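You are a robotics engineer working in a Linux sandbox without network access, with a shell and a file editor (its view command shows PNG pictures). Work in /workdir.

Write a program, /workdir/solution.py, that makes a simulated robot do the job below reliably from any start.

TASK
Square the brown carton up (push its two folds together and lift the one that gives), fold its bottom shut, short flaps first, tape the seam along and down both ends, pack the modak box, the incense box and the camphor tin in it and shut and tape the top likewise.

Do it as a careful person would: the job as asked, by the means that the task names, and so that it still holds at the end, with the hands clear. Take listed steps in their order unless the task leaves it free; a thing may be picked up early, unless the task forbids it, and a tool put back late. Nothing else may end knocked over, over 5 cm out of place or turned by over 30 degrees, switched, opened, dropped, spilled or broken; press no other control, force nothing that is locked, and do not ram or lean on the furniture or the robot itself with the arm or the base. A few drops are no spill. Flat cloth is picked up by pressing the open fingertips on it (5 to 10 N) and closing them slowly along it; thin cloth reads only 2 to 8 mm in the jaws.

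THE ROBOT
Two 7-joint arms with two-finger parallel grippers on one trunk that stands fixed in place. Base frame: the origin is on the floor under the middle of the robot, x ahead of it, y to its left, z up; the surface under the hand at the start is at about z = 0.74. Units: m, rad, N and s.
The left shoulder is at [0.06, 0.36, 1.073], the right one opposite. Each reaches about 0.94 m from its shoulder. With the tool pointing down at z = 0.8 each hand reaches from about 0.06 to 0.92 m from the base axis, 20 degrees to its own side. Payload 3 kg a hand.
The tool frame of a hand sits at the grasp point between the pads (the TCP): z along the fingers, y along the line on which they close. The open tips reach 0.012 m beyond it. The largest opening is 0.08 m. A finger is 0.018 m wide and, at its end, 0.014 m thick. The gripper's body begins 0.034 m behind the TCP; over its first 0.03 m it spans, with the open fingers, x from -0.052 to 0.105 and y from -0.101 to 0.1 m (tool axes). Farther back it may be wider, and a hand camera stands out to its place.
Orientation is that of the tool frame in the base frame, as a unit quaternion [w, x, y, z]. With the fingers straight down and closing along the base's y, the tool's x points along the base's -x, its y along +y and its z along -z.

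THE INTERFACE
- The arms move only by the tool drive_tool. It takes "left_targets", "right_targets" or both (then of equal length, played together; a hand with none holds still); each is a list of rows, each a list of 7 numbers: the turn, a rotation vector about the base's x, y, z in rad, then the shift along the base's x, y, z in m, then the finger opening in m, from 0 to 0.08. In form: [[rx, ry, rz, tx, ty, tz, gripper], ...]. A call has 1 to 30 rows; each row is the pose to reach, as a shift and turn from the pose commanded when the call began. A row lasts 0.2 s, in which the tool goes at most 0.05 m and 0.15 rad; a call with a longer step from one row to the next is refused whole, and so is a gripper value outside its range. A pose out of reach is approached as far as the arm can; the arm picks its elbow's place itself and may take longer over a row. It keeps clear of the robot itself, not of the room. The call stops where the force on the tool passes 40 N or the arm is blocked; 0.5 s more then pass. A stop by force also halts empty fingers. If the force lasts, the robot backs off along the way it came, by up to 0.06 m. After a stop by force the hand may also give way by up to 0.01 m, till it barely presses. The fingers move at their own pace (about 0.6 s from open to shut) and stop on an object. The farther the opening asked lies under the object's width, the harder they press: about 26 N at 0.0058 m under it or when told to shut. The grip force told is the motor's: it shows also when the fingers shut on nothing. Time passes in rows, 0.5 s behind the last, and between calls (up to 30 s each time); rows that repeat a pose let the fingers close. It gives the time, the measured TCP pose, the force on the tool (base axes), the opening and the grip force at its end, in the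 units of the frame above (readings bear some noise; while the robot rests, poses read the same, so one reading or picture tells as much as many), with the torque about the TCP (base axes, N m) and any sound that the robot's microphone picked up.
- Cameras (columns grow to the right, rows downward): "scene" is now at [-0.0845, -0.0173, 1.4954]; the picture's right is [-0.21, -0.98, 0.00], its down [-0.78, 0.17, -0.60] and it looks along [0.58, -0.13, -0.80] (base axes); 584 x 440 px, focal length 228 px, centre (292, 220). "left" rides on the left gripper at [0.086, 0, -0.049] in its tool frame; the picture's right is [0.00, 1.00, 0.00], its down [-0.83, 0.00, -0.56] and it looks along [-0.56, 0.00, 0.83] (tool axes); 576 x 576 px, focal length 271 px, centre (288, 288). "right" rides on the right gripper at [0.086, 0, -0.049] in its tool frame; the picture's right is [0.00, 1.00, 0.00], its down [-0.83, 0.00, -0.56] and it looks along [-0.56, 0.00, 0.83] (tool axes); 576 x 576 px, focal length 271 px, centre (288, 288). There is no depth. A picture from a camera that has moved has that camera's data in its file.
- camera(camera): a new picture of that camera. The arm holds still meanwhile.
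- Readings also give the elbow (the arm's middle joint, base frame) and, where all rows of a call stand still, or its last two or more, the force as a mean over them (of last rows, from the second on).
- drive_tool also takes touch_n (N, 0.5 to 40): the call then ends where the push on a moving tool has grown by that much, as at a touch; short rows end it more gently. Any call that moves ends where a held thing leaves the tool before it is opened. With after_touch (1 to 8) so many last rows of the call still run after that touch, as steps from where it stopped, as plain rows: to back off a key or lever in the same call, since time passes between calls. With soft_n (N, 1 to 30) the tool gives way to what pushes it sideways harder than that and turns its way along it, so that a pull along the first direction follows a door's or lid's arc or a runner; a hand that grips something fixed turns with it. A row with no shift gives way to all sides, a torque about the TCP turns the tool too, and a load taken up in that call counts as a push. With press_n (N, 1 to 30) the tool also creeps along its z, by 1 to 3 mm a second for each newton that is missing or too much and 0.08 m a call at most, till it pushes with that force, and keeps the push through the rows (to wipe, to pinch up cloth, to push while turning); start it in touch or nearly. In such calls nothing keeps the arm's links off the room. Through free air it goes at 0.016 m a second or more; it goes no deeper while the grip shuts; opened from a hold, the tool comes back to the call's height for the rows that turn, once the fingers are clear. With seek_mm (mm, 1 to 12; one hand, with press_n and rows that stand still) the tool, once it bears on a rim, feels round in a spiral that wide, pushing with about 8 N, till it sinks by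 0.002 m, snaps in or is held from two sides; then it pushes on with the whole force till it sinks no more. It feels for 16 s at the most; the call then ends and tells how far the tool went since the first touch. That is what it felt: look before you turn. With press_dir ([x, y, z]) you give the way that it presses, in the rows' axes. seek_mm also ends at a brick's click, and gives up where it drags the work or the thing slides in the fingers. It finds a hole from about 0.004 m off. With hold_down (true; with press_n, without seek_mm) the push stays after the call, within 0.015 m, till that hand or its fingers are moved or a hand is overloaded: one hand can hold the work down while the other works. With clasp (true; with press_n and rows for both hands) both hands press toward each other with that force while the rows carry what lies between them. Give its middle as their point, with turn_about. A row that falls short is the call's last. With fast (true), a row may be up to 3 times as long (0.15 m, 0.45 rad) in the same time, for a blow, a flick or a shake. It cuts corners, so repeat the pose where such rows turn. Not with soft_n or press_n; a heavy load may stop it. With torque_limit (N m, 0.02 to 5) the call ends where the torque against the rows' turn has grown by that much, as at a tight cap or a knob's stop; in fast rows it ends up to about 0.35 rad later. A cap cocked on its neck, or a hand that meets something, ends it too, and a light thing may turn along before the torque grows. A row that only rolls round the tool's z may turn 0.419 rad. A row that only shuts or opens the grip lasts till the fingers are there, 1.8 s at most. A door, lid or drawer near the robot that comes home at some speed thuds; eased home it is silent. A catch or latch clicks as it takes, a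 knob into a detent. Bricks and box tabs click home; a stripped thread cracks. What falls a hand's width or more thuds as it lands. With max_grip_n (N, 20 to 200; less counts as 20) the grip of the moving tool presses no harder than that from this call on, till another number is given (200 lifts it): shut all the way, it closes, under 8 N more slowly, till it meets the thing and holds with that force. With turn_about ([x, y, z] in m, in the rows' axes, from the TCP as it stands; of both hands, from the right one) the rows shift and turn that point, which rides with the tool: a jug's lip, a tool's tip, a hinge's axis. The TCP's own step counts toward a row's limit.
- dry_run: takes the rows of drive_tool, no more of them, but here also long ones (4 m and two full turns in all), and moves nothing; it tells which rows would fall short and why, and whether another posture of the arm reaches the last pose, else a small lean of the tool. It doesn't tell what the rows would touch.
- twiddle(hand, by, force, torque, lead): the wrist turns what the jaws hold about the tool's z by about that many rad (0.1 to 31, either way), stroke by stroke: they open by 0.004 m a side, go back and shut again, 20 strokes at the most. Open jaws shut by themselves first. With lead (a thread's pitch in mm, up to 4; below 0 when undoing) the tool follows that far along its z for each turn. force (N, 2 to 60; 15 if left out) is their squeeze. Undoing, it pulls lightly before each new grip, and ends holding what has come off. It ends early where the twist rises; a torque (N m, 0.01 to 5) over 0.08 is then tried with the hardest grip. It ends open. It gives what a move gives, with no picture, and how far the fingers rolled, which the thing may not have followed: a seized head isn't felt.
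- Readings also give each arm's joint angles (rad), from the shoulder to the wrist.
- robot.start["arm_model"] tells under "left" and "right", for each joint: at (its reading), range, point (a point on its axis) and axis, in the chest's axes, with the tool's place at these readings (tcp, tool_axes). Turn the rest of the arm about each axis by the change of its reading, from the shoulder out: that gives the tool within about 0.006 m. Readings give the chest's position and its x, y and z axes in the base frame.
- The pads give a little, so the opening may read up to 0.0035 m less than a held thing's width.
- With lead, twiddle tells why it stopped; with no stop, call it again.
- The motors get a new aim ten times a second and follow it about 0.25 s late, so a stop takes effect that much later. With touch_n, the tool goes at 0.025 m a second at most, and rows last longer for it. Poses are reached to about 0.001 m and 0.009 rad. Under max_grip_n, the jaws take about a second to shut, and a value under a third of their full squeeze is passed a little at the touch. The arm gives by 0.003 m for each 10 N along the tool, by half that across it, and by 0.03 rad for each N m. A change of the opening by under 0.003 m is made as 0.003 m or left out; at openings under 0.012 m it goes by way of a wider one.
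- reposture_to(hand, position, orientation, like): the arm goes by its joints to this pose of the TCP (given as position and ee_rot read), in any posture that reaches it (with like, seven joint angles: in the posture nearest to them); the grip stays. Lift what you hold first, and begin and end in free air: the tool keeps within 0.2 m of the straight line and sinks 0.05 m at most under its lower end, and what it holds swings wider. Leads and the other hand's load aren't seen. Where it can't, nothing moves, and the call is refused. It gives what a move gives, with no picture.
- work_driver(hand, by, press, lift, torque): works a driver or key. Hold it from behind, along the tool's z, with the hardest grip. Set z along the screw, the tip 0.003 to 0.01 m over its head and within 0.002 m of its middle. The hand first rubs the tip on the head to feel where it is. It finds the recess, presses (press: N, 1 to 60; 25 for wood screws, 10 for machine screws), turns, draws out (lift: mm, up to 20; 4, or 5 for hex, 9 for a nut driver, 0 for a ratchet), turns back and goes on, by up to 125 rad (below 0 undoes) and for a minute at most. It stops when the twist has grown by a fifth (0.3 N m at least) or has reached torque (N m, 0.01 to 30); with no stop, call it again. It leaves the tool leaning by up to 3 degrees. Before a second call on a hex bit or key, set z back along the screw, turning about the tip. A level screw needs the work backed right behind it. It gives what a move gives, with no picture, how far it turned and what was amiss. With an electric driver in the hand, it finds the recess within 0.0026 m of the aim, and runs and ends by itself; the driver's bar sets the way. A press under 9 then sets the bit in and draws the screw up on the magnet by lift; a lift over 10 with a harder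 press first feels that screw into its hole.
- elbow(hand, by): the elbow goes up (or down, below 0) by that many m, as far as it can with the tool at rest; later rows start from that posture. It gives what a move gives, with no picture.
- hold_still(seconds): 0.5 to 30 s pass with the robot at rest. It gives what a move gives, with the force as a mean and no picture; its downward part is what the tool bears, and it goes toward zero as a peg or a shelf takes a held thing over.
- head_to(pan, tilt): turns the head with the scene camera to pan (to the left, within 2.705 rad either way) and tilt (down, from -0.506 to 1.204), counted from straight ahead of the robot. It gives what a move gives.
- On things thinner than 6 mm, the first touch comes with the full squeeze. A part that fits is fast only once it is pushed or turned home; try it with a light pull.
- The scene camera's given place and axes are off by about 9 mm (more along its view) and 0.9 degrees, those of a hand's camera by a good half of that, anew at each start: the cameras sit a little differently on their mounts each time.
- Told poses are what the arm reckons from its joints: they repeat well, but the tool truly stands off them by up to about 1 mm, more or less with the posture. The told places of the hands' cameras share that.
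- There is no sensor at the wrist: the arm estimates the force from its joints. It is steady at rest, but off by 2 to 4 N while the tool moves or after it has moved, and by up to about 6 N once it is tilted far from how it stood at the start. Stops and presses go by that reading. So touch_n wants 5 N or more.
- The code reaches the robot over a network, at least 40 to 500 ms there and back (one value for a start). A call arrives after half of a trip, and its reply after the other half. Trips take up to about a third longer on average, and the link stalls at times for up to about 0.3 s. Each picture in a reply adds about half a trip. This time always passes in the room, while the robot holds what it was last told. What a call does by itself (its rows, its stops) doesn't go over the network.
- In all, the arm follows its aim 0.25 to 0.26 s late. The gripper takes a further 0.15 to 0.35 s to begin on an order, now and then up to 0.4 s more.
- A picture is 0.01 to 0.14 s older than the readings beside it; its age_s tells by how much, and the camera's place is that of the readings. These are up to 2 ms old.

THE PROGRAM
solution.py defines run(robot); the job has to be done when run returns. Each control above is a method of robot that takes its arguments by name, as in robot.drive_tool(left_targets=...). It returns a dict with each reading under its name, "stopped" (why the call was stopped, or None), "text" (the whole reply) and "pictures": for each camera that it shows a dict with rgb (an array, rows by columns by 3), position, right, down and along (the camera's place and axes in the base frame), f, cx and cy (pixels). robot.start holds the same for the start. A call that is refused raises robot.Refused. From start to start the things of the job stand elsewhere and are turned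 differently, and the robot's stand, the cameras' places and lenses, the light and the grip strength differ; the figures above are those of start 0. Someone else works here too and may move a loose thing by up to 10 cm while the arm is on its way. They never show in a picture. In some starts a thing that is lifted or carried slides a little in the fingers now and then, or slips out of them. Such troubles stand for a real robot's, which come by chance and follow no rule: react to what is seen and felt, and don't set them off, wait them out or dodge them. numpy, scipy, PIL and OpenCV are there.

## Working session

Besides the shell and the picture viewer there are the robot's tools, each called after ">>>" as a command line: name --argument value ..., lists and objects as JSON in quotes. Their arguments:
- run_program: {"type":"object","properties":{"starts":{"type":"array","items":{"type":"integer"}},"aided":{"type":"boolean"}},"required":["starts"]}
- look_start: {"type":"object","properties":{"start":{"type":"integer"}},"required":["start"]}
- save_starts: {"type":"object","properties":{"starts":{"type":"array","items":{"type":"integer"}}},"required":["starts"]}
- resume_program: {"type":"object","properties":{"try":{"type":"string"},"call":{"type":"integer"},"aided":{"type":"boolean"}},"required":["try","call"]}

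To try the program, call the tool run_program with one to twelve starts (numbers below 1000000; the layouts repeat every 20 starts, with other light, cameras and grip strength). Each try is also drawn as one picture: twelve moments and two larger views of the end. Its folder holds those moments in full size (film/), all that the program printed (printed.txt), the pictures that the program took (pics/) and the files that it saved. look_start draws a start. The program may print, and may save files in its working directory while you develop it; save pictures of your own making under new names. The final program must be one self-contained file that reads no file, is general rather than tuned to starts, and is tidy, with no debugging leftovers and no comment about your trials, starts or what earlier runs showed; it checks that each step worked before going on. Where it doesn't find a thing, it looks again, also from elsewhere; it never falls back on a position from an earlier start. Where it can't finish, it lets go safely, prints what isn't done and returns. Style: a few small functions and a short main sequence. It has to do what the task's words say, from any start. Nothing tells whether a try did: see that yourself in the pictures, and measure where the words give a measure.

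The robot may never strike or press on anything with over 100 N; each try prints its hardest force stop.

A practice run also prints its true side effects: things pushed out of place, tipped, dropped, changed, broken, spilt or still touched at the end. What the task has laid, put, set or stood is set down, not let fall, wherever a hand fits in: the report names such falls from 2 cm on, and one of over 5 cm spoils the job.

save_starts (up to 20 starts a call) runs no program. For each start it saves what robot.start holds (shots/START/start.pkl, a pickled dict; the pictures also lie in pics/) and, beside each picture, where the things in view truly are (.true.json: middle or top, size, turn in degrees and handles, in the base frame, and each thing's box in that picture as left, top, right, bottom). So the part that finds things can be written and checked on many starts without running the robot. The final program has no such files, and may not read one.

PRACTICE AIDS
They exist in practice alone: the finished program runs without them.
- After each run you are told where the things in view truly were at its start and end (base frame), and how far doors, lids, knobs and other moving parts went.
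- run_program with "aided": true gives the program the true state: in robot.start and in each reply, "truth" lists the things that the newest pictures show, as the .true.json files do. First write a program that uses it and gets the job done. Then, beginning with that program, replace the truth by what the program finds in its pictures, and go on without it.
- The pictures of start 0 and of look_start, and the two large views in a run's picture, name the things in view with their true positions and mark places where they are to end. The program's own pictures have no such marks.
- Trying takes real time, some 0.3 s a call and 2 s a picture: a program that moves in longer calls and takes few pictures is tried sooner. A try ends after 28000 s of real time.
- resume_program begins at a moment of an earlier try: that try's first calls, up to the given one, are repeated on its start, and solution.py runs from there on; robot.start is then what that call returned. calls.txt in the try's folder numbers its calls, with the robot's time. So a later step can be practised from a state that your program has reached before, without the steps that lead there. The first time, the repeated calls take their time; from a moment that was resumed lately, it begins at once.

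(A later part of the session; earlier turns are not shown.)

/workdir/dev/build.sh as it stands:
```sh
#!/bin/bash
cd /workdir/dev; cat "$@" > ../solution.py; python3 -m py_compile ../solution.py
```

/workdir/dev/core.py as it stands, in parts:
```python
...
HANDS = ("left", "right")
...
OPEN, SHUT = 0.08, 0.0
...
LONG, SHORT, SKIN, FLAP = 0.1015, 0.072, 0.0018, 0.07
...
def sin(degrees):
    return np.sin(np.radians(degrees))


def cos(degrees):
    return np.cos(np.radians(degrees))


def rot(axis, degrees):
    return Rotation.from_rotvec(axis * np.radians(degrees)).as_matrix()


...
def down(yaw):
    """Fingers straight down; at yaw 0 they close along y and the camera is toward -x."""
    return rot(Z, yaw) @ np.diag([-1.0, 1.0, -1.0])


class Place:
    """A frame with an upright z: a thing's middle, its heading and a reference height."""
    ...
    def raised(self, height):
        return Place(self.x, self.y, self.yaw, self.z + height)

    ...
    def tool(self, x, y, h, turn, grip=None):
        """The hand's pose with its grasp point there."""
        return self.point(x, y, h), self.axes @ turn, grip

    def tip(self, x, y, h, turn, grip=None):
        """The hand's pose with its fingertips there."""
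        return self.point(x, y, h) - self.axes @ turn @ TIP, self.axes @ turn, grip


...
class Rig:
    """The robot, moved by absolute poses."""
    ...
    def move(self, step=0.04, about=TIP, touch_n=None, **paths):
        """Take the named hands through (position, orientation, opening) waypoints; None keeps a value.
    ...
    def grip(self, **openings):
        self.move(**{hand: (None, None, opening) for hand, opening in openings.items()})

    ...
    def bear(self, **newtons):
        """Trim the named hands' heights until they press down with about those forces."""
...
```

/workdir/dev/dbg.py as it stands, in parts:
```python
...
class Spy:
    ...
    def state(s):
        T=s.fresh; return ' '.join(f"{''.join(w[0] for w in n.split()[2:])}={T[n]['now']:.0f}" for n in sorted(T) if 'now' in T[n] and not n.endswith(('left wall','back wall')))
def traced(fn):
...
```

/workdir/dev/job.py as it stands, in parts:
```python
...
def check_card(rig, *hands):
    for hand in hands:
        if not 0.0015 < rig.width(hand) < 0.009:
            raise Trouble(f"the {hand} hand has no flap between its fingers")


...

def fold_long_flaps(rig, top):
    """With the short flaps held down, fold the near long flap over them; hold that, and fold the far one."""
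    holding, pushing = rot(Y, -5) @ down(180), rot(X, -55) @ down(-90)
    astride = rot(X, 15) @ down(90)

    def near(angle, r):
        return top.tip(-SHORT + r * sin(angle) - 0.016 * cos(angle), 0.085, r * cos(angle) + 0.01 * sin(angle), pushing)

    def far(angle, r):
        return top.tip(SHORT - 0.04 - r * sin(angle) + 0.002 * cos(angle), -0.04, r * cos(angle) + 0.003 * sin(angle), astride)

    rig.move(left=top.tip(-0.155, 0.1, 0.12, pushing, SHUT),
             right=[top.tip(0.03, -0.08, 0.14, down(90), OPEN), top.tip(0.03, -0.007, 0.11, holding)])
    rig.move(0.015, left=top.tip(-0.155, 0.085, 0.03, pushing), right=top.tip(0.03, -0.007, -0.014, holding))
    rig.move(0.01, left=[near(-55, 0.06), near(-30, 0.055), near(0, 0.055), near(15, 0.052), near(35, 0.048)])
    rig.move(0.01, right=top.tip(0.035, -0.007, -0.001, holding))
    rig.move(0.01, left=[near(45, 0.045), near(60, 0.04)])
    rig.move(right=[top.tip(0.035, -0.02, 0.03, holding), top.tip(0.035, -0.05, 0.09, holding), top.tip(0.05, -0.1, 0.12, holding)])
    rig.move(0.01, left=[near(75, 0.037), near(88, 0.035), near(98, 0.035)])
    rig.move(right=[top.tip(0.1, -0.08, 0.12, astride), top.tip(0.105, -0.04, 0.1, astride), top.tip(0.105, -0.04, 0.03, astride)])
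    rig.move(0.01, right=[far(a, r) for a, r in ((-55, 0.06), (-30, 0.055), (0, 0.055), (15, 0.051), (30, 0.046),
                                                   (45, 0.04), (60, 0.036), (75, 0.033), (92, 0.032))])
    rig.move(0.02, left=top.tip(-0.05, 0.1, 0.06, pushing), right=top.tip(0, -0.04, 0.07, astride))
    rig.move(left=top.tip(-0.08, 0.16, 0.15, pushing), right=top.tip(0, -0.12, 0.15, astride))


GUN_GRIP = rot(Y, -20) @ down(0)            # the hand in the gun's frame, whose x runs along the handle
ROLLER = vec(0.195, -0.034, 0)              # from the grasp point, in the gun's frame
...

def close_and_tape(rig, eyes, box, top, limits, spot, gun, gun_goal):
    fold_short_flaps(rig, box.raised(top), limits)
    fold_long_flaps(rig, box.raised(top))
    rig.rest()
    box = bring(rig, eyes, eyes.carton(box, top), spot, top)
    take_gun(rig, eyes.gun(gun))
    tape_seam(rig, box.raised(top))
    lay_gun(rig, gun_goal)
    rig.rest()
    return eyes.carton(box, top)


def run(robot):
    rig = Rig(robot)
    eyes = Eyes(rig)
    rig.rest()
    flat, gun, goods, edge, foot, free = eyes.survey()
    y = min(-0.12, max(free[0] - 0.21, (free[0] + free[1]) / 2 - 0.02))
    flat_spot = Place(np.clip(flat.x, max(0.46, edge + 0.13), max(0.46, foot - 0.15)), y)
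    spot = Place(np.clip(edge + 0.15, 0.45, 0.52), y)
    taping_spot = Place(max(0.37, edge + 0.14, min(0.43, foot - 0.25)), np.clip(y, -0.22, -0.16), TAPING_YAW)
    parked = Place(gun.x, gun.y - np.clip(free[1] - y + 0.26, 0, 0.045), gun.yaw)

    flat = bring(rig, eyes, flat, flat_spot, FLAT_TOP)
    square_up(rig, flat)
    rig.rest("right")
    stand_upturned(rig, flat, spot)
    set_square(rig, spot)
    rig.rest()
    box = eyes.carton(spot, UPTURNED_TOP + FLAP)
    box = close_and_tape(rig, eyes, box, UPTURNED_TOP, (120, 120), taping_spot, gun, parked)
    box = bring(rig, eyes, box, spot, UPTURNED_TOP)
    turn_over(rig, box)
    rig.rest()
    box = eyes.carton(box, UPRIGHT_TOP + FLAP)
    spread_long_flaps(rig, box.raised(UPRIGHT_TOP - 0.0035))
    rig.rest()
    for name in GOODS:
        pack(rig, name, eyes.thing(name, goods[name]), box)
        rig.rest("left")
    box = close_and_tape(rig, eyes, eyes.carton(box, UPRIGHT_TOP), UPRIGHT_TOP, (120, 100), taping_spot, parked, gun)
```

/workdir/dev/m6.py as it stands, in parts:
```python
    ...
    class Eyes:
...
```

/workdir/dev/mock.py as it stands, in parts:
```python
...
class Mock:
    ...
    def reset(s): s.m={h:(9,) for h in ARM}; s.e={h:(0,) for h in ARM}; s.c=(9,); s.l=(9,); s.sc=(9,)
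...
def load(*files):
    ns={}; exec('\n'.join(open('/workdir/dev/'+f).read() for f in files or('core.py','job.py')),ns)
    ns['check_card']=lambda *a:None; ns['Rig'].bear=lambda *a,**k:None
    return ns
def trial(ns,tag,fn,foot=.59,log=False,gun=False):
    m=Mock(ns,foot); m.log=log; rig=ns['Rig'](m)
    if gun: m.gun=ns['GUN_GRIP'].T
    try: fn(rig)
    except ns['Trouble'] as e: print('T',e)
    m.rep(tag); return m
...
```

>>> run_program --starts '[15]' --aided true

```text
start 15: the program ran to its end; ended at 143 s after 58 calls; force stops 1, the hardest at 43 N; side effects: prasad carton back bottom is still touched; prasad carton front bottom is still touched; picture: runs/043_start15/film.png
truly, at the start (base frame, m): modak box middle [0.37, 0.11, 0.76], turned -90.0 degrees; brown carton inside top [0.417, -0.13, 0.813], turned -90.0 degrees; incense box middle [0.47, 0.11, 0.755], turned -90.0 degrees; camphor tin middle [0.57, 0.11, 0.757], turned -90.0 degrees; carton leaflet middle [0.76, -0.18, 0.873], turned -90.0 degrees; brown carton back top flap middle [0.543, -0.27, 0.751], turned to 0.0 degrees (shut 90.0, open 0.0); brown carton back wall middle [0.46, -0.27, 0.751], turned to 178.0 degrees (shut 90.0, open 0.0); brown carton front top flap middle [0.543, -0.13, 0.742], turned to 0.0 degrees (shut 90.0, open 0.0); red tape gun middle [0.47, -0.5, 0.769], turned 10.0 degrees; brown carton left top flap middle [0.539, -0.1, 0.748], turned to 0.0 degrees (shut 90.0, open 0.0); brown carton back bottom flap middle [0.376, -0.27, 0.751], turned to 0.0 degrees (shut 90.0, open 0.0); brown carton left wall middle [0.46, -0.1, 0.748], turned to 2.0 degrees (shut 90.0, open 0.0); brown carton front bottom flap middle [0.376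, -0.13, 0.742], turned to 0.0 degrees (shut 90.0, open 0.0); brown carton left bottom flap middle [0.38, -0.1, 0.748], turned to 0.0 degrees (shut 90.0, open 0.0)
truly, at the end (base frame, m): brown carton middle [0.385, -0.122, 0.859], turned -123.0 degrees; modak box middle [0.37, 0.11, 0.76], turned -90.0 degrees; brown carton inside top [0.444, -0.161, 0.903], turned -123.0 degrees; incense box middle [0.47, 0.11, 0.755], turned -90.0 degrees; camphor tin middle [0.57, 0.11, 0.757], turned -90.0 degrees; brown carton back bottom flap middle [0.505, -0.195, 0.946], turned to 2.0 degrees (shut 90.0, open 0.0); brown carton right bottom flap middle [0.405, -0.217, 0.922], turned to 62.1 degrees (shut 90.0, open 0.0); brown carton front bottom flap middle [0.384, -0.122, 0.943], turned to 1.9 degrees (shut 90.0, open 0.0); brown carton left bottom flap middle [0.485, -0.101, 0.921], turned to 63.4 degrees (shut 90.0, open 0.0); brown carton back wall middle [0.507, -0.197, 0.862], turned to 88.0 degrees (shut 90.0, open 0.0); brown carton right wall middle [0.39, -0.245, 0.861], turned to 92.0 degrees (shut 90.0, open 0.0); brown carton front top flap middle [0.388, -0.125, 0.775], turned to 3.2 degrees (shut 90.0, open 0.0); brown carton left top flap middle [0.504, -0.075, 0.78], turned to -1.3 degrees (shut 90.0, open 0.0); brown carton back top flap middle [0.51, -0.199, 0.778], turned to -1.3 degrees (shut 90.0, open 0.0); brown carton right top flap middle [0.392, -0.245, 0.781], turned to 1.0 degrees (shut 90.0, open 0.0); carton leaflet middle [0.76, -0.18, 0.873], turned -90.0 degrees
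truly, parts that move: brown carton back top flap turns from 90 (shut) to 0 (open) degrees: 0 at the start, -1.3 to 3.1 on the way, -1.3 at the end; brown carton back wall turns from 90 (shut) to 0 (open) degrees: 178 at the start, 45 to 178 on the way, 88 at the end; brown carton front top flap turns from 90 (shut) to 0 (open) degrees: 0 at the start, -1.9 to 3.2 on the way, 3.2 at the end; brown carton left top flap turns from 90 (shut) to 0 (open) degrees: 0 at the start, -1.6 to 0 on the way, -1.3 at the end; brown carton back bottom flap turns from 90 (shut) to 0 (open) degrees: 0 at the start, -9.2 to 2 on the way, 2 at the end; brown carton left wall turns from 90 (shut) to 0 (open) degrees: 2 at the start, 2 to 135 on the way, 92 at the end; brown carton front bottom flap turns from 90 (shut) to 0 (open) degrees: 0 at the start, -0.1 to 14.3 on the way, 1.9 at the end; brown carton left bottom flap turns from 90 (shut) to 0 (open) degrees: 0 at the start, -12.4 to 121.4 on the way, 63.4 at the end
layout 15
slide 4-12 F10/11 bbf=0 btf=0 fbf=0 ftf=0 lbf=0 ltf=0
square_up 16-25 F25/27 bbf=0 btf=0 fbf=0 ftf=0 lbf=0 ltf=0
stand_upt 27-34 F17/2 bbf=0 btf=0 fbf=0 ftf=1 lbf=0 ltf=-1
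set_squar 34-41 F12/12 r(0.12, 4) bbf=-1 btf=0 fbf=1 ftf=1 lbf=-1 ltf=-1
   box 0.453 -0.148 0.3 (goal 0.450 -0.150 0.0) bbf=-1 fbf=1 lbf=-1 ltf=-1 rbf=-2 rw=87
fold_shor 45-49 F11/5 bbf=-1 btf=1 fbf=1 ftf=1 lbf=63 ltf=-1 rbf=62 rw=88
  [58] l [ 0.411 -0.045  0.917] F[-5.  2.  3.] w0.000 r [ 0.468 -0.2    0.958] F[ 2. -5.  3.] w0.080 bbf=2 btf=-1 fbf=2 ftf=3 lbf=63 ltf=-1 rbf=62 rw=92 stopped in row 18 (right hand): the force on the tool passed its limit at 43 N (the readings are from after the stop); the commanded pose is now the measured one
     q [array([ 0.77,  0.15, -0.02,  2.43,  1.84,  0.66, -2.45]), array([ 0.38, -0.2 , -0.04,  2.67,  0.43,  0.54, -1.53])]
fold_long 49-58 F12/6 bbf=2 btf=-1 fbf=2 ftf=3 lbf=63 ltf=-1 rbf=62 rw=92
TROUBLE stopped in row 18 (right hand): the force on the tool passed its limit at 43 N (the readings are from after the stop); the commanded pose is now the measured one
```

```bash
cd /workdir/dev; cat > part.sh <<'EOF'
#!/bin/bash
# part.sh 'verbose names' 'body'
cd /workdir/dev
cat > _part.py <<EOT
VERBOSE=tuple('$1'.split())
def run(robot):
    rig=Rig(Spy(robot)); eyes=Eyes(rig); pic=lambda c='scene':rig.robot.camera(camera=c)
    try:
$(echo "$2" | sed 's/^/        /')
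    except Trouble as e: print('TROUBLE',e); pic(); pic('left'); pic('right')
EOT
./build.sh core.py job.py dbg.py ${EYES:-teyes.py} _part.py
EOF
chmod +x part.sh; sed -n 45,62p ../runs/043_start15/calls.txt | cut -c1-150; cat e11.py e12.py | head -70
./part.sh fold_long_flaps 'box=eyes.carton(Place(.45,-.15),.167); fold_long_flaps(rig,box.raised(.167))'
```

```text
45 102.0 s camera
46 106.1 s drive_tool
47 110.0 s drive_tool
48 112.4 s drive_tool
49 113.9 s drive_tool
50 120.6 s drive_tool
51 123.3 s drive_tool
52 126.9 s drive_tool
53 128.2 s drive_tool
54 129.7 s drive_tool
55 131.6 s drive_tool
56 133.4 s drive_tool
57 137.9 s drive_tool
58 142.4 s drive_tool
def run(robot):
    b = Bot(robot)
    def rep(t): print(t, 'FL', b.force('left'),'FR', b.force('right'),end=''); b.tr()
    C=V(.444,-.183,.907); Q=rot(Z,2.4)
    def P(x,y,h,R,g=None): return C+Q@V(x,y,h)-Q@R@V(0,0,.012),Q@R,g   # fingertip
    A=rot(Y,5)@down(0); B=rot(Y,35)@rot(X,10)@down(179); A2=down(-90)
    b.go(left=[(b.cmd['left'][0]+V(0,.02,.1),),P(-.072,.05,.12,A2,.03)],right=[(b.cmd['right'][0]+V(0,-.02,.1),),(V(.5,-.5,1.1),down(60))])
    b.go(left=P(-.072,.0,.045,A2),step=.02); b.go(left=(None,None,0.)); b.go(left=P(-.072,0,.05,A2))
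    C=V(.45,-.16,.907); Q=rot(Z,-40)
    b.go(left=P(-.072,0,.05,A2),step=.02,turn=.08); b.go(left=P(-.072,0,.045,A2)); b.go(left=[(None,None,.03)]); b.go(left=[P(-.072,0,.12,A2),P(-.072,.2,.15,A2)])
    c,yaw=b.box(); print(c,yaw); C=V(c[0],c[1],.907); Q=rot(Z,yaw)
    b.go(left=P(-.03,0,.12,A,.08),right=[P(.16,-.1,.14,B)]); b.go(left=P(-.03,0,-.027,A),step=.012); rep('hold')
    def arc(th,r):
        t=th*D; return .072-r*np.sin(t)+.012*np.cos(t), r*np.cos(t)+.003*np.sin(t)
    yb=-.04
    def to(L): return b.go(right=[P(arc(*a)[0],yb,arc(*a)[1],B) for a in L],step=.01)
    b.go(right=[P(.11,yb,.1,B),P(.10,yb,.055,B)])
    to([(0,.055),(15,.052),(35,.048)]); rep(35)
    b.go(left=P(-.035,0,-.002,A),step=.01)
    to([(45,.045),(60,.04)]); rep(60)
    b.go(left=[P(-.035,.02,.03,A),P(-.035,.05,.09,A),P(-.04,.12,.12,A)]); rep('left off')
    to([(75,.037),(88,.035)]); b.go(right=P(.037,yb,-.005,B),step=.01); rep(88)
    A2=rot(X,-25)@down(-90); y=.05
    b.go(left=[P(-.04,.12,.12,A2),P(-.05,y,.1,A2),P(-.05,y,.055,A2)])
    def arc2(th,r):
        t=th*D; return P(-.072+r*np.sin(t)-.002*np.cos(t)+.04,y,r*np.cos(t)+.003*np.sin(t),A2)
    b.go(left=[arc2(*a) for a in [(0,.055),(15,.051),(30,.046),(45,.04)]],step=.01); rep('45')
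    b.go(left=[arc2(*a) for a in [(60,.036),(75,.033),(88,.032),(100,.032)]],step=.01); rep('88')
    b.go(right=[P(.05,yb,.06,B),P(.1,-.2,.2,down(90))]); rep('off')
    b.go(left=[P(0,y,.09,A2),P(-.05,.25,.15,A2)],step=.03); rep('free'); print(b.box())
def run(robot):
    b = Bot(robot)
    def rep(t): print(t, 'FL', b.force('left'),'FR', Q.T@b.force('right'),'T',Q.T@V(*b.last['right_ft_torque']),[l[:90] for l in b.last['text'].split('\n') if 'sound' in l or 'heard' in l],end=''); b.tr()
    C=V(.437,-.152,.907); Q=rot(Z,-48)
    T=-Q@Y
    def G(s,h,be):
        u=-Z*np.cos(be*D)-T*np.sin(be*D); v=-T*np.cos(be*D)+Z*np.sin(be*D); M=np.column_stack([-u,v,-np.cross(u,v)])
        return C+T*s+Z*h-.195*u+.034*v, M
    b.go(left=(b.cmd['left'][0]-V(0,0,.005),))
    b.go(right=[G(-.15,-.035,-18),G(-.135,-.047,-18)],step=.01); rep('near')
    b.go(right=G(-.116,-.047,-18),step=.005); rep('116')
    b.go(right=G(-.108,-.047,-18),step=.005); rep('108')
    b.go(right=G(-.108,-.02,-18),step=.005); rep('up')
    b.go(right=G(-.108,0,-18),step=.005); rep('up')
    b.go(right=[G(-.107,.006,-18),G(-.102,.011,-18),G(-.09,.011,-18)],step=.003); rep('edge')
    b.go(right=[G(-.05,.011,-18)],step=.005); rep('top'); b.pic('scene')
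    b.go(right=[G(-.05,.04,-18)],step=.005); rep('lift'); b.pic('scene')
    p,R=b.pose('left'); b.go(left=[(p+V(0,0,.06),),(p+V(-.05,.1,.1),)])
    b.go(left=b.cam_pose(C-T*.1,C-T*.2-Q@X*.15+Z*.05,T)); b.pic('left')
```

>>> resume_program --try "043_start15" --call 49 --aided true

```text
start 15: the program ran to its end; ended at 145 s after 13 calls; force stops 1, the hardest at 44 N; side effects: prasad carton back bottom is still touched; prasad carton right bottom is still touched; prasad carton front bottom is still touched; picture: runs/044_start15/film.png
truly, at the start (base frame, m): modak box middle [0.37, 0.11, 0.76], turned -90.0 degrees; brown carton inside top [0.417, -0.13, 0.813], turned -90.0 degrees; incense box middle [0.47, 0.11, 0.755], turned -90.0 degrees; camphor tin middle [0.57, 0.11, 0.757], turned -90.0 degrees; carton leaflet middle [0.76, -0.18, 0.873], turned -90.0 degrees; brown carton back top flap middle [0.543, -0.27, 0.751], turned to 0.0 degrees (shut 90.0, open 0.0); brown carton back wall middle [0.46, -0.27, 0.751], turned to 178.0 degrees (shut 90.0, open 0.0); brown carton front top flap middle [0.543, -0.13, 0.742], turned to 0.0 degrees (shut 90.0, open 0.0); red tape gun middle [0.47, -0.5, 0.769], turned 10.0 degrees; brown carton left top flap middle [0.539, -0.1, 0.748], turned to 0.0 degrees (shut 90.0, open 0.0); brown carton back bottom flap middle [0.376, -0.27, 0.751], turned to 0.0 degrees (shut 90.0, open 0.0); brown carton left wall middle [0.46, -0.1, 0.748], turned to 2.0 degrees (shut 90.0, open 0.0); brown carton front bottom flap middle [0.376, -0.13, 0.742], turned to 0.0 degrees (shut 90.0, open 0.0); brown carton left bottom flap middle [0.38, -0.1, 0.748], turned to 0.0 degrees (shut 90.0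, open 0.0)
truly, at the end (base frame, m): brown carton middle [0.387, -0.118, 0.859], turned -126.0 degrees; modak box middle [0.37, 0.11, 0.76], turned -90.0 degrees; brown carton inside top [0.445, -0.158, 0.903], turned -126.0 degrees; incense box middle [0.47, 0.11, 0.755], turned -90.0 degrees; camphor tin middle [0.57, 0.11, 0.757], turned -90.0 degrees; brown carton back bottom flap middle [0.504, -0.195, 0.947], turned to 2.0 degrees (shut 90.0, open 0.0); brown carton right bottom flap middle [0.404, -0.213, 0.921], turned to 62.7 degrees (shut 90.0, open 0.0); brown carton front bottom flap middle [0.386, -0.117, 0.943], turned to 1.7 degrees (shut 90.0, open 0.0); brown carton left bottom flap middle [0.487, -0.1, 0.921], turned to 63.4 degrees (shut 90.0, open 0.0); brown carton back wall middle [0.507, -0.197, 0.863], turned to 88.0 degrees (shut 90.0, open 0.0); brown carton left wall middle [0.506, -0.074, 0.861], turned to 92.0 degrees (shut 90.0, open 0.0); brown carton right wall middle [0.388, -0.24, 0.861], turned to 92.0 degrees (shut 90.0, open 0.0); brown carton front top flap middle [0.391, -0.12, 0.775], turned to 3.1 degrees (shut 90.0, open 0.0); brown carton left top flap middle [0.509, -0.075, 0.781], turned to -1.3 degrees (shut 90.0, open 0.0); brown carton back top flap middle [0.51, -0.199, 0.779], turned to -1.3 degrees (shut 90.0, open 0.0); brown carton right top flap middle [0.39, -0.241, 0.781], turned to 1.0 degrees (shut 90.0, open 0.0)
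truly, parts that move: brown carton back top flap turns from 90 (shut) to 0 (open) degrees: 0 at the start, -1.3 to 3 on the way, -1.3 at the end; brown carton back wall turns from 90 (shut) to 0 (open) degrees: 178 at the start, 45 to 178 on the way, 88 at the end; brown carton front top flap turns from 90 (shut) to 0 (open) degrees: 0 at the start, -1 to 3.1 on the way, 3.1 at the end; brown carton left top flap turns from 90 (shut) to 0 (open) degrees: 0 at the start, -1.6 to 0 on the way, -1.3 at the end; brown carton back bottom flap turns from 90 (shut) to 0 (open) degrees: 0 at the start, -9.2 to 2 on the way, 2 at the end; brown carton left wall turns from 90 (shut) to 0 (open) degrees: 2 at the start, 2 to 135 on the way, 92 at the end; brown carton front bottom flap turns from 90 (shut) to 0 (open) degrees: 0 at the start, -0.1 to 13.1 on the way, 1.7 at the end; brown carton left bottom flap turns from 90 (shut) to 0 (open) degrees: 0 at the start, -12.4 to 121.4 on the way, 63.4 at the end
   box 0.452 -0.150 0.0 (goal 0.450 -0.150 0.0) bbf=-1 btf=1 fbf=1 ftf=1 lbf=63 ltf=-1 rbf=62
  [2] l [ 0.297 -0.042  1.034] F[-0.  0. -0.] w0.000 r [ 0.481 -0.157  1.028] F[-0. -0. -1.] w0.079 bbf=-1 btf=1 fbf=1 ftf=1 lbf=63 ltf=-1 rbf=62 
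  [3] l [ 0.297 -0.056  0.943] F[-1. -1.  0.] w0.000 r [ 0.482 -0.156  0.905] F[-1.  1.  5.] w0.080 bbf=-1 btf=0 fbf=1 ftf=1 lbf=102 ltf=-1 rbf=108 
  [4] l [ 0.394 -0.056  0.961] F[-8.  0.  7.] w0.000 r [ 0.483 -0.157  0.905] F[3. 1. 4.] w0.079 bbf=-1 btf=2 fbf=13 ftf=-1 lbf=102 ltf=-1 rbf=108 
  [5] l [ 0.395 -0.056  0.959] F[-3. -0.  1.] w0.000 r [ 0.486 -0.157  0.917] F[-1.  1.  1.] w0.079 bbf=-1 btf=3 fbf=2 ftf=-1 lbf=90 ltf=-1 rbf=91 
  [6] l [ 0.406 -0.056  0.943] F[-3. -0.  3.] w0.000 r [ 0.486 -0.157  0.918] F[1. 0. 1.] w0.079 bbf=-1 btf=2 fbf=6 ftf=-1 lbf=90 ltf=-1 rbf=90 
  [7] l [ 0.406 -0.056  0.942] F[-1. -2.  1.] w0.000 r [ 0.501 -0.249  1.038] F[-2. -1. -0.] w0.079 bbf=-1 btf=2 fbf=1 ftf=-1 lbf=63 ltf=-1 rbf=62 
  [8] l [ 0.417 -0.056  0.918] F[-1. -1.  1.] w0.000 r [ 0.501 -0.25   1.038] F[-2. -1. -0.] w0.079 bbf=-1 btf=2 fbf=1 ftf=-1 lbf=63 ltf=-1 rbf=62 
  [9] l [ 0.416 -0.056  0.918] F[-2. -1.  1.] w0.000 r [ 0.558 -0.192  0.948] F[-3.  1.  2.] w0.079 bbf=-1 btf=1 fbf=1 ftf=-1 lbf=63 ltf=-1 rbf=62 
  [10] l [ 0.411 -0.048  0.918] F[-5.  3.  5.] w0.000 r [ 0.468 -0.2    0.953] F[ 3. -5.  1.] w0.080 bbf=2 btf=-1 fbf=2 ftf=3 lbf=63 ltf=-1 rbf=63 stopped in row 19 (right hand): the force on the tool passed its limit at 44 N (the readings are from after the stop); the commanded pose is now the measured one
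     q [array([ 0.78,  0.15, -0.02,  2.42,  1.82,  0.67, -2.44]), array([ 0.38, -0.19, -0.04,  2.68,  0.44,  0.52, -1.55])]
fold_long 1-10 F11/6 bbf=2 btf=-1 fbf=2 ftf=3 lbf=63 ltf=-1 rbf=63
TROUBLE stopped in row 19 (right hand): the force on the tool passed its limit at 44 N (the readings are from after the stop); the commanded pose is now the measured one
```

```bash
cd /workdir/dev; cat > m7.py <<'EOF'
from mock import *
import itertools
ns=load(); globals().update({k:v for k,v in ns.items() if k[0]!='_'})
def go(rig,top,pusher,side,az,lean,spin,yo,hy):
    # side=-1: near flap ; holder on the other side
    s=1 if pusher=='left' else -1; holder='right' if s>0 else 'left'
    H=rot(Y,-5)@down(180) if side<0 else rot(Y,5)@down(0)
    if holder=='left' and side<0: H=rot(Y,-5)@down(-180)
    P=rot(Z,side*s*az)@rot(Y,side*lean)@down(spin)
    mid=down(90) if holder=='right' else down(-90)
    rig.move(**{holder:[top.tip(-side*.03,-s*.08,.14,mid),top.tip(-side*.03,-s*hy,-.014,H)]})
    rig.move(**{pusher:top.tip(side*.155,s*.1,.12,P)})
    rig.robot.reset()
    rig.move(0.02,**{pusher:[top.tip(side*.15,s*yo,.035,P),top.tip(side*.085,s*yo,.06,P),top.tip(side*.06,s*yo,.05,P)]})
    rig.move(0.02,**{holder:top.tip(-side*.035,-s*hy,0,H)})
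    rig.move(0.02,**{pusher:top.tip(side*.047,s*yo,.035,P)})
def job(a):
    o=[]
    for x,y,foot in((.45,-.12,.59),(.45,-.28,.62),(.51,-.12,.75)):
      for z in(.84,.907):
        m=Mock(ns,foot); go(Rig(m),Place(x,y,0,z),*a); o.append(m)
        if m.c[0]<0.005 or max(m.e[h][0] for h in HANDS)>.01: return None
    return (min(m.c for m in o)[:3],a,'L',min(m.m['left'] for m in o)[:2],'R',min(m.m['right'] for m in o)[:2],'e',max(m.e[h][0] for m in o for h in HANDS),min(m.l for m in o)[:2],min(m.sc for m in o)[0])
if __name__=='__main__':
    from multiprocessing import Pool
    A=[(p,side,az,lean,spin,yo,.005) for p,side in(('left',-1),('left',1),('right',1)) for az in(0,20,40,60) for lean in(35,50,65) for spin in(0,-90,180,90) for yo in(.03,)]
    with Pool(2) as p: R=[r for r in p.map(job,A) if r]
    for r in sorted(R,reverse=True)[:40]: print(*r)
EOF
export OMP_NUM_THREADS=1 OPENBLAS_NUM_THREADS=1; time python3 m7.py
```

```text
(0.029, 'con', 'fing') ('right', 1, 40, 65, -90, 0.03, 0.005) L (0.71, 'j6') R (0.0, 'j7') e 0.01 (-0.054, 'r.l7b') 0.174
(0.028, 'con', 'fing') ('right', 1, 60, 65, 90, 0.03, 0.005) L (0.71, 'j6') R (0.87, 'j2') e 0.0 (-0.02, 'r.hand') 0.187
(0.028, 'cam', 'hand') ('left', 1, 60, 65, -90, 0.03, 0.005) L (0.56, 'j2') R (0.25, 'j4') e 0.0 (-0.02, 'l.hand') 0.136
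(0.027, 'con', 'fing') ('right', 1, 40, 50, 180, 0.03, 0.005) L (0.71, 'j6') R (0.8, 'j7') e 0.0 (-0.016, 'r.cam') 0.187
(0.023, 'l7b', 'elb') ('right', 1, 40, 65, 0, 0.03, 0.005) L (0.71, 'j6') R (0.63, 'j2') e 0.0 (-0.054, 'r.l7b') 0.179
(0.02, 'l7b', 'elb') ('right', 1, 40, 65, 90, 0.03, 0.005) L (0.71, 'j6') R (0.63, 'j2') e 0.0 (-0.054, 'r.l7b') 0.179
(0.016, 'l7b', 'fb') ('right', 1, 20, 50, 180, 0.03, 0.005) L (0.71, 'j6') R (0.6, 'j4') e 0.0 (-0.03, 'r.l7b') 0.162
(0.015, 'l7b', 'elb') ('right', 1, 40, 65, 180, 0.03, 0.005) L (0.71, 'j6') R (0.62, 'j2') e 0.0 (-0.054, 'r.l7b') 0.179
(0.013, 'l7', 'cam') ('right', 1, 40, 50, 0, 0.03, 0.005) L (0.71, 'j6') R (0.84, 'j2') e 0.0 (-0.008, 'r.l7b') 0.187
(0.013, 'l7', 'cam') ('right', 1, 20, 50, 0, 0.03, 0.005) L (0.71, 'j6') R (0.61, 'j2') e 0.0 (-0.03, 'r.l7b') 0.162
(0.013, 'hand', 'hand') ('right', 1, 60, 65, 180, 0.03, 0.005) L (0.71, 'j6') R (0.85, 'j7') e 0.0 (-0.02, 'r.hand') 0.187
(0.013, 'hand', 'hand') ('right', 1, 60, 65, 0, 0.03, 0.005) L (0.71, 'j6') R (0.87, 'j2') e 0.0 (-0.02, 'r.hand') 0.187
(0.013, 'hand', 'hand') ('left', 1, 60, 65, 180, 0.03, 0.005) L (0.56, 'j2') R (0.25, 'j4') e 0.0 (-0.02, 'l.hand') 0.136
(0.013, 'hand', 'hand') ('left', 1, 60, 65, 0, 0.03, 0.005) L (0.56, 'j2') R (0.25, 'j4') e 0.0 (-0.02, 'l.hand') 0.136
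(0.011, 'l7', 'hand') ('right', 1, 40, 50, 90, 0.03, 0.005) L (0.71, 'j6') R (0.84, 'j2') e 0.0 (-0.029, 'r.hand') 0.187
(0.011, 'l7', 'hand') ('right', 1, 40, 50, -90, 0.03, 0.005) L (0.71, 'j6') R (0.0, 'j7') e 0.008 (-0.029, 'r.hand') 0.177
(0.011, 'l7', 'hand') ('right', 1, 20, 50, 90, 0.03, 0.005) L (0.71, 'j6') R (0.61, 'j2') e 0.0 (-0.03, 'r.l7b') 0.162
(0.01, 'l7', 'hand') ('right', 1, 60, 50, 90, 0.03, 0.005) L (0.71, 'j6') R (0.8, 'j4') e 0.0 (-0.007, 'r.hand') 0.187
(0.01, 'hand', 'l7') ('left', 1, 60, 50, -90, 0.03, 0.005) L (0.63, 'j2') R (0.25, 'j4') e 0.0 (-0.007, 'l.hand') 0.136
(0.008, 'con', 'l6') ('left', -1, 20, 65, 0, 0.03, 0.005) L (-0.58, 'j6') R (0.27, 'j6') e 0.0 (0.108, 'r.cam') 0.088
(0.007, 'l7b', 'fb') ('right', 1, 20, 50, -90, 0.03, 0.005) L (0.71, 'j6') R (0.0, 'j7') e 0.009 (-0.03, 'r.l7b') 0.162
real	0m21.741s
user	0m38.304s
sys	0m0.110s
```

```bash
cd /workdir/dev; python3 - <<'EOF'
import json,glob,numpy as np
for f in ['../runs/040_start15','../runs/039_start15','../runs/044_start15']:
    print(f,glob.glob(f+'/*')[:8])
T=json.load(open(sorted(glob.glob('../runs/044_start15/truth_*'))[0]))
for n,t in T.items():
    if 'carton' in n: print(n,{k:v for k,v in t.items() if k not in('name','box')})
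EOF
```

```text
../runs/040_start15 ['../runs/040_start15/film', '../runs/040_start15/calls.txt', '../runs/040_start15/solution.py', '../runs/040_start15/printed.txt', '../runs/040_start15/pics', '../runs/040_start15/film.png']
../runs/039_start15 ['../runs/039_start15/film', '../runs/039_start15/calls.txt', '../runs/039_start15/solution.py', '../runs/039_start15/printed.txt', '../runs/039_start15/pics', '../runs/039_start15/film.png']
../runs/044_start15 ['../runs/044_start15/truth_012_left.json', '../runs/044_start15/film', '../runs/044_start15/calls.txt', '../runs/044_start15/solution.py', '../runs/044_start15/truth_001_scene.json', '../runs/044_start15/truth_011_scene.json', '../runs/044_start15/printed.txt', '../runs/044_start15/pics']
brown carton {'centre': [0.38, -0.15, 0.859], 'size': [0.2, 0.096, 0.004], 'yaw': -89.0, 'tilt': 90, 'foot_top_z': [0.811, 0.907]}
brown carton right bottom flap {'centre': [0.454, -0.22, 0.92], 'handles': [[0.432, -0.196, 0.933]], 'moves': 'turns', 'axis': [-1.0, 0.0, 0.0], 'pivot': [0.454, -0.252, 0.903], 'now': 62.3, 'shut_open': [90.0, 0.0]}
brown carton left bottom flap {'centre': [0.449, -0.08, 0.919], 'handles': [[0.472, -0.104, 0.931]], 'moves': 'turns', 'axis': [1.0, 0.0, 0.0], 'pivot': [0.45, -0.048, 0.903], 'now': 63.4, 'shut_open': [90.0, 0.0]}
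brown carton front bottom flap {'centre': [0.38, -0.15, 0.943], 'handles': [[0.38, -0.117, 0.97]], 'moves': 'turns', 'axis': [-0.02, 1.0, 0.0], 'pivot': [0.38, -0.15, 0.907], 'now': 0.6, 'shut_open': [90.0, 0.0]}
brown carton back bottom flap {'centre': [0.524, -0.15, 0.943], 'handles': [[0.526, -0.182, 0.97]], 'moves': 'turns', 'axis': [0.02, -1.0, 0.0], 'pivot': [0.524, -0.15, 0.907], 'now': -1.3, 'shut_open': [90.0, 0.0]}
brown carton left wall {'centre': [0.45, -0.048, 0.859], 'moves': 'turns', 'axis': [0.0, 0.0, 1.0], 'pivot': [0.52, -0.05, 0.859], 'now': 88.5, 'shut_open': [90.0, 0.0]}
brown carton back wall {'centre': [0.524, -0.15, 0.859], 'moves': 'turns', 'axis': [0.0, 0.0, 1.0], 'pivot': [0.524, -0.25, 0.859], 'now': 91.5, 'shut_open': [90.0, 0.0]}
brown carton left top flap {'centre': [0.45, -0.047, 0.779], 'handles': [[0.45, -0.046, 0.752]], 'moves': 'turns', 'axis': [-1.0, 0.0, 0.0], 'pivot': [0.45, -0.048, 0.815], 'now': -1.3, 'shut_open': [90.0, 0.0]}
brown carton front top flap {'centre': [0.381, -0.15, 0.775], 'handles': [[0.381, -0.15, 0.748]], 'moves': 'turns', 'axis': [0.02, -1.0, 0.0], 'pivot': [0.38, -0.15, 0.811], 'now': 1.1, 'shut_open': [90.0, 0.0]}
brown carton back top flap {'centre': [0.523, -0.15, 0.775], 'handles': [[0.523, -0.15, 0.748]], 'moves': 'turns', 'axis': [-0.02, 1.0, 0.0], 'pivot': [0.524, -0.15, 0.811], 'now': 0.6, 'shut_open': [90.0, 0.0]}
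carton leaflet {'centre': [0.76, -0.18, 0.873], 'size': [0.42, 0.193, 0.265], 'yaw': -90.0, 'tilt': 0, 'foot_top_z': [0.74, 1.005]}
```

```bash
cd /workdir/dev; python3 - <<'EOF'
s=open('job.py').read()
a=s.index('def fold_long_flaps('); b=s.index('GUN_GRIP =')
s=s[:a]+'''LEAN = 70
def fold_long_flaps(rig, top, standing):
    """The right hand holds down what is folded already; the left folds the near long flap, then the far one."""
    reaching = rot(X, -LEAN) @ down(-90)

    def hold(x, y, h, lean):
        return top.tip(x, y, h, rot(Y, -lean) @ down(180), OPEN)

    def pinch(angle, out=0.0, grip=None):
        return top.tool(-SHORT + 0.05 * sin(angle), 0.088 + out, 0.05 * cos(angle), rot(Y, angle) @ reaching, grip)

    def push(angle, r):
        return top.tip(SHORT - r * sin(angle) + 0.016 * cos(angle), 0.085, r * cos(angle) + 0.01 * sin(angle), rot(X, -55) @ down(-90))

    rig.move(left=[top.tip(-0.08, 0.17, 0.14, rot(X, -30) @ down(-90), 0.05), pinch(standing, 0.04)],
             right=[top.tip(0.03, -0.08, 0.14, down(90), OPEN), hold(0.03, -0.007, 0.11, 5)])
    rig.move(0.015, left=pinch(standing), right=hold(0.03, -0.007, -0.014, 5))
    rig.grip(left=SHUT)
    check_card(rig, "left")
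    rig.move(0.01, left=[pinch(a) for a in np.linspace(standing, 35, 8)])
    rig.move(0.01, left=[pinch(45), pinch(55), pinch(62)], right=hold(0.035, -0.007, -0.001, 5))
    rig.move(0.015, right=[hold(0.035, -0.02, 0.055, 5), hold(-0.025, -0.025, 0.055, 15), hold(-0.025, -0.025, 0.03, 15)])
    rig.move(0.01, left=[pinch(62, 0, 0.012), pinch(62, 0.04)])
    rig.move(0.01, right=hold(-0.03, -0.025, 0.001, 15))
    rig.bear(right=18)
    rig.move(left=[pinch(20, 0.06, SHUT), top.tip(0.11, 0.14, 0.03, rot(X, -55) @ down(-90))])
    rig.move(0.01, left=[push(a, r) for a, r in ((-60, 0.045), (-30, 0.05), (0, 0.055), (15, 0.052), (30, 0.048),
                                                   (45, 0.044), (60, 0.04), (75, 0.037), (92, 0.035))])
    rig.move(0.02, left=top.tip(0.05, 0.11, 0.06, rot(X, -55) @ down(-90)), right=hold(-0.02, -0.025, 0.07, 5))
    rig.move(left=top.tip(0, 0.16, 0.15, rot(X, -30) @ down(-90)), right=top.tip(0, -0.1, 0.15, down(90)))


'''+s[b:]
s=s.replace("def close_and_tape(rig, eyes, box, top, limits, spot, gun, gun_goal):","def close_and_tape(rig, eyes, box, top, limits, standing, spot, gun, gun_goal):")
s=s.replace("fold_long_flaps(rig, box.raised(top))","fold_long_flaps(rig, box.raised(top), standing)")
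s=s.replace("(120, 120), taping","(120, 120), 0, taping").replace("(120, 100), taping","(120, 100), -50, taping")
open('job.py','w').write(s)
EOF
cat > m8.py <<'EOF'
from mock import *
ns=load(); globals().update({k:v for k,v in ns.items() if k[0]!='_'})
for L in(55,70,85):
  ns['LEAN']=L
  for x,y,foot in((.44,-.12,.59),(.45,-.28,.62),(.51,-.12,.75)):
    for z,st in((.907,0),(.84,-50)):
        trial(ns,f'{L} {x} {y} {z}',lambda r:fold_long_flaps(r,Place(x,y,0,z),st),foot)
EOF
python3 m8.py
```

```text
55 0.44 -0.12 0.907    L[0.29 j4 1] R[0.22 j4 8] arms[0.002 con hand 5] leaf[0.067 l.hand 10] self[0.106 up fb r 8]
55 0.44 -0.12 0.84     L[0.0 j5 1] R[0.15 j6 8] ERRl[0.097 1] arms[0.002 con hand 5] leaf[0.028 l.hand 10] self[0.081 sh l7b l 2]
55 0.45 -0.28 0.907    L[0.39 j6 1] R[0.05 j4 8] arms[0.002 con hand 5] leaf[0.083 l.hand 10] self[0.076 up fb r 8]
55 0.45 -0.28 0.84     L[0.0 j5 1] R[-0.02 j6 8] ERRl[0.072 2] arms[0.002 con hand 5] leaf[0.044 l.hand 10] self[0.06 up fb r 8]
55 0.51 -0.12 0.907    L[0.47 j4 1] R[0.32 j6 8] arms[0.002 con hand 5] leaf[0.14 l.hand 10] self[0.132 up fb r 8]
55 0.51 -0.12 0.84     L[0.0 j7 1] R[0.16 j6 8] ERRl[0.045 1] arms[0.002 con hand 5] leaf[0.101 l.hand 10] self[0.121 up fb r 8]
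70 0.44 -0.12 0.907    L[0.28 j4 1] R[0.22 j4 8] arms[0.02 con hand 5] leaf[0.067 l.hand 10] self[0.106 up fb r 8]
70 0.44 -0.12 0.84     L[0.0 j7 1] R[0.15 j6 8] ERRl[0.041 1] arms[0.02 con hand 5] leaf[0.028 l.hand 10] self[0.088 up fb r 8]
70 0.45 -0.28 0.907    L[0.41 j6 1] R[0.05 j4 8] arms[0.02 con hand 5] leaf[0.083 l.hand 10] self[0.076 up fb r 8]
70 0.45 -0.28 0.84     L[0.0 j5 2] R[-0.02 j6 8] ERRl[0.021 1] arms[0.02 con hand 5] leaf[0.044 l.hand 10] self[0.06 up fb r 8]
70 0.51 -0.12 0.907    L[0.47 j4 1] R[0.32 j6 8] arms[0.02 con hand 5] leaf[0.14 l.hand 10] self[0.132 up fb r 8]
70 0.51 -0.12 0.84     L[0.0 j7 1] R[0.16 j6 8] ERRl[0.033 1] arms[0.02 con hand 5] leaf[0.101 l.hand 10] self[0.121 up fb r 8]
85 0.44 -0.12 0.907    L[0.27 j4 1] R[0.22 j4 8] arms[0.024 fing hand 4] leaf[0.067 l.hand 10] self[0.106 up fb r 8]
85 0.44 -0.12 0.84     L[0.0 j7 1] R[0.15 j6 8] ERRl[0.015 1] arms[0.024 fing hand 4] leaf[0.028 l.hand 10] self[0.088 up fb r 8]
85 0.45 -0.28 0.907    L[0.41 j6 1] R[0.05 j4 8] arms[0.024 fing hand 4] leaf[0.083 l.hand 10] self[0.076 up fb r 8]
85 0.45 -0.28 0.84     L[0.0 j7 1] R[-0.02 j6 8] ERRl[0.024 1] arms[0.024 fing hand 4] leaf[0.044 l.hand 10] self[0.06 up fb r 8]
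85 0.51 -0.12 0.907    L[0.47 j4 1] R[0.32 j6 8] arms[0.024 fing hand 4] leaf[0.14 l.hand 10] self[0.132 up fb r 8]
85 0.51 -0.12 0.84     L[0.0 j7 1] R[0.16 j6 8] ERRl[0.029 1] arms[0.024 fing hand 4] leaf[0.101 l.hand 10] self[0.121 up fb r 8]
```

```bash
cd /workdir/dev; python3 - <<'EOF'
s=open('job.py').read()
a=s.index('LEAN = 70'); b=s.index('GUN_GRIP =')
s=s[:a]+'''LEAN = 80
def fold_long_flaps(rig, top, standing):
    """The right hand holds down what is folded already; the left folds the near long flap, then the far one."""
    pushing, between = rot(X, -60) @ down(90), rot(X, -45) @ down(0)

    def hold(x, y, h, lean):
        return top.tip(x, y, h, rot(Y, -lean) @ down(180), OPEN)

    def pinch(angle, out=0.0, grip=None):
        return top.tool(-SHORT + 0.05 * sin(angle), 0.088 + out, 0.05 * cos(angle), rot(Y, angle) @ rot(X, -LEAN) @ down(90), grip)

    def push(angle, r):
        return top.tip(SHORT - r * sin(angle) + 0.016 * cos(angle), 0.085, r * cos(angle) + 0.01 * sin(angle), pushing)

    rig.move(left=[top.tip(-0.04, 0.2, 0.16, between, 0.05), pinch(standing, 0.05)],
             right=[top.tip(0.03, -0.08, 0.14, down(90), OPEN), hold(0.03, -0.007, 0.11, 5)])
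    rig.move(0.015, left=pinch(standing), right=hold(0.03, -0.007, -0.014, 5))
    rig.grip(left=SHUT)
    check_card(rig, "left")
    rig.move(0.01, left=[pinch(a) for a in np.linspace(standing, 35, 8)])
    rig.move(0.01, left=[pinch(45), pinch(55), pinch(62)], right=hold(0.035, -0.007, -0.001, 5))
    rig.move(0.015, right=[hold(0.035, -0.02, 0.055, 5), hold(-0.025, -0.025, 0.055, 15), hold(-0.025, -0.025, 0.03, 15)])
    rig.move(0.01, left=[pinch(62, 0, 0.012), pinch(62, 0.04)])
    rig.move(0.01, right=hold(-0.03, -0.025, 0.001, 15))
    rig.bear(right=18)
    rig.move(left=[pinch(20, 0.06, SHUT), top.tip(0.11, 0.15, 0.03, pushing)])
    rig.move(0.01, left=[push(a, r) for a, r in ((-60, 0.045), (-30, 0.05), (0, 0.055), (15, 0.052), (30, 0.048),
                                                   (45, 0.044), (60, 0.04), (75, 0.037), (92, 0.035))])
    rig.move(0.02, left=top.tip(0.05, 0.13, 0.05, pushing), right=hold(-0.02, -0.025, 0.07, 5))
    rig.move(left=top.tip(0, 0.2, 0.15, between), right=top.tip(0, -0.1, 0.15, down(90)))


'''+s[b:]
open('job.py','w').write(s)
EOF
sed -i 's/(.45,-.28,.62)/(.48,-.28,.65)/; s/(55,70,85)/(70,80,90)/' m8.py; python3 m8.py
```

```text
70 0.44 -0.12 0.907    L[0.33 j4 1] R[0.22 j4 8] arms[0.016 cam hand 5] leaf[0.066 l.hand 10] self[0.106 up fb r 8]
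70 0.44 -0.12 0.84     L[0.2 j4 1] R[0.15 j6 8] arms[0.016 cam hand 5] leaf[0.027 l.hand 10] self[0.088 up fb r 8]
70 0.48 -0.28 0.907    L[0.36 j7 5] R[0.14 j4 8] arms[0.014 cam fb 2] leaf[0.082 l.hand 10] self[0.095 up fb r 8]
70 0.48 -0.28 0.84     L[0.11 j5 2] R[-0.02 j6 8] arms[0.006 cam fb 4] leaf[0.043 l.hand 10] self[0.082 up fb r 8]
70 0.51 -0.12 0.907    L[0.42 j7 5] R[0.32 j6 8] arms[0.016 cam hand 5] leaf[0.139 l.hand 10] self[0.132 up fb r 8]
70 0.51 -0.12 0.84     L[0.37 j4 1] R[0.16 j6 8] arms[0.016 cam hand 5] leaf[0.1 l.hand 10] self[0.121 up fb r 8]
80 0.44 -0.12 0.907    L[0.31 j4 1] R[0.22 j4 8] arms[0.024 fing hand 4] leaf[0.066 l.hand 10] self[0.106 up fb r 8]
80 0.44 -0.12 0.84     L[0.24 j4 1] R[0.15 j6 8] arms[0.024 fing hand 4] leaf[0.027 l.hand 10] self[0.088 up fb r 8]
80 0.48 -0.28 0.907    L[0.51 j7 5] R[0.14 j4 8] arms[0.024 fing hand 4] leaf[0.082 l.hand 10] self[0.095 up fb r 8]
80 0.48 -0.28 0.84     L[0.31 j5 2] R[-0.02 j6 8] arms[0.024 fing hand 4] leaf[0.043 l.hand 10] self[0.082 up fb r 8]
80 0.51 -0.12 0.907    L[0.5 j4 1] R[0.32 j6 8] arms[0.024 fing hand 4] leaf[0.139 l.hand 10] self[0.132 up fb r 8]
80 0.51 -0.12 0.84     L[0.42 j4 1] R[0.16 j6 8] arms[0.024 fing hand 4] leaf[0.1 l.hand 10] self[0.121 up fb r 8]
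90 0.44 -0.12 0.907    L[0.31 j4 1] R[0.22 j4 8] arms[0.024 fing hand 4] leaf[0.066 l.hand 10] self[0.106 up fb r 8]
90 0.44 -0.12 0.84     L[0.3 j4 1] R[0.15 j6 8] arms[0.024 fing hand 4] leaf[0.027 l.hand 10] self[0.088 up fb r 8]
90 0.48 -0.28 0.907    L[0.54 j4 1] R[0.14 j4 8] arms[0.024 fing hand 4] leaf[0.082 l.hand 10] self[0.095 up fb r 8]
90 0.48 -0.28 0.84     L[0.5 j5 2] R[-0.02 j6 8] arms[0.024 fing hand 4] leaf[0.043 l.hand 10] self[0.082 up fb r 8]
90 0.51 -0.12 0.907    L[0.5 j4 1] R[0.32 j6 8] arms[0.024 fing hand 4] leaf[0.139 l.hand 10] self[0.132 up fb r 8]
90 0.51 -0.12 0.84     L[0.48 j4 1] R[0.16 j6 8] arms[0.024 fing hand 4] leaf[0.1 l.hand 10] self[0.121 up fb r 8]
```

```bash
cd /workdir/dev; sed -i 's/^LEAN = 80$//; s/rot(X, -LEAN) @ down(90)/rot(X, -85) @ down(90)/' job.py; python3 - <<'EOF'
s=open('dbg.py').read()
s=s.replace('''        T=s.fresh; return ' '.join(''','''        T=s.fresh; t=T.get('brown carton inside'); b=f"({t['top'][0]:.3f},{t['top'][1]:.3f},{t['top'][2]:.3f},{(t['yaw']+180)%180-90:.0f}) " if t else ''
        return b+' '.join(''')
open('dbg.py','w').write(s)
EOF
./part.sh fold_long_flaps 'box=eyes.carton(Place(.45,-.15),.167); fold_long_flaps(rig,box.raised(.167),0); rig.rest(); pic()'
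```

```text
(no output)
```

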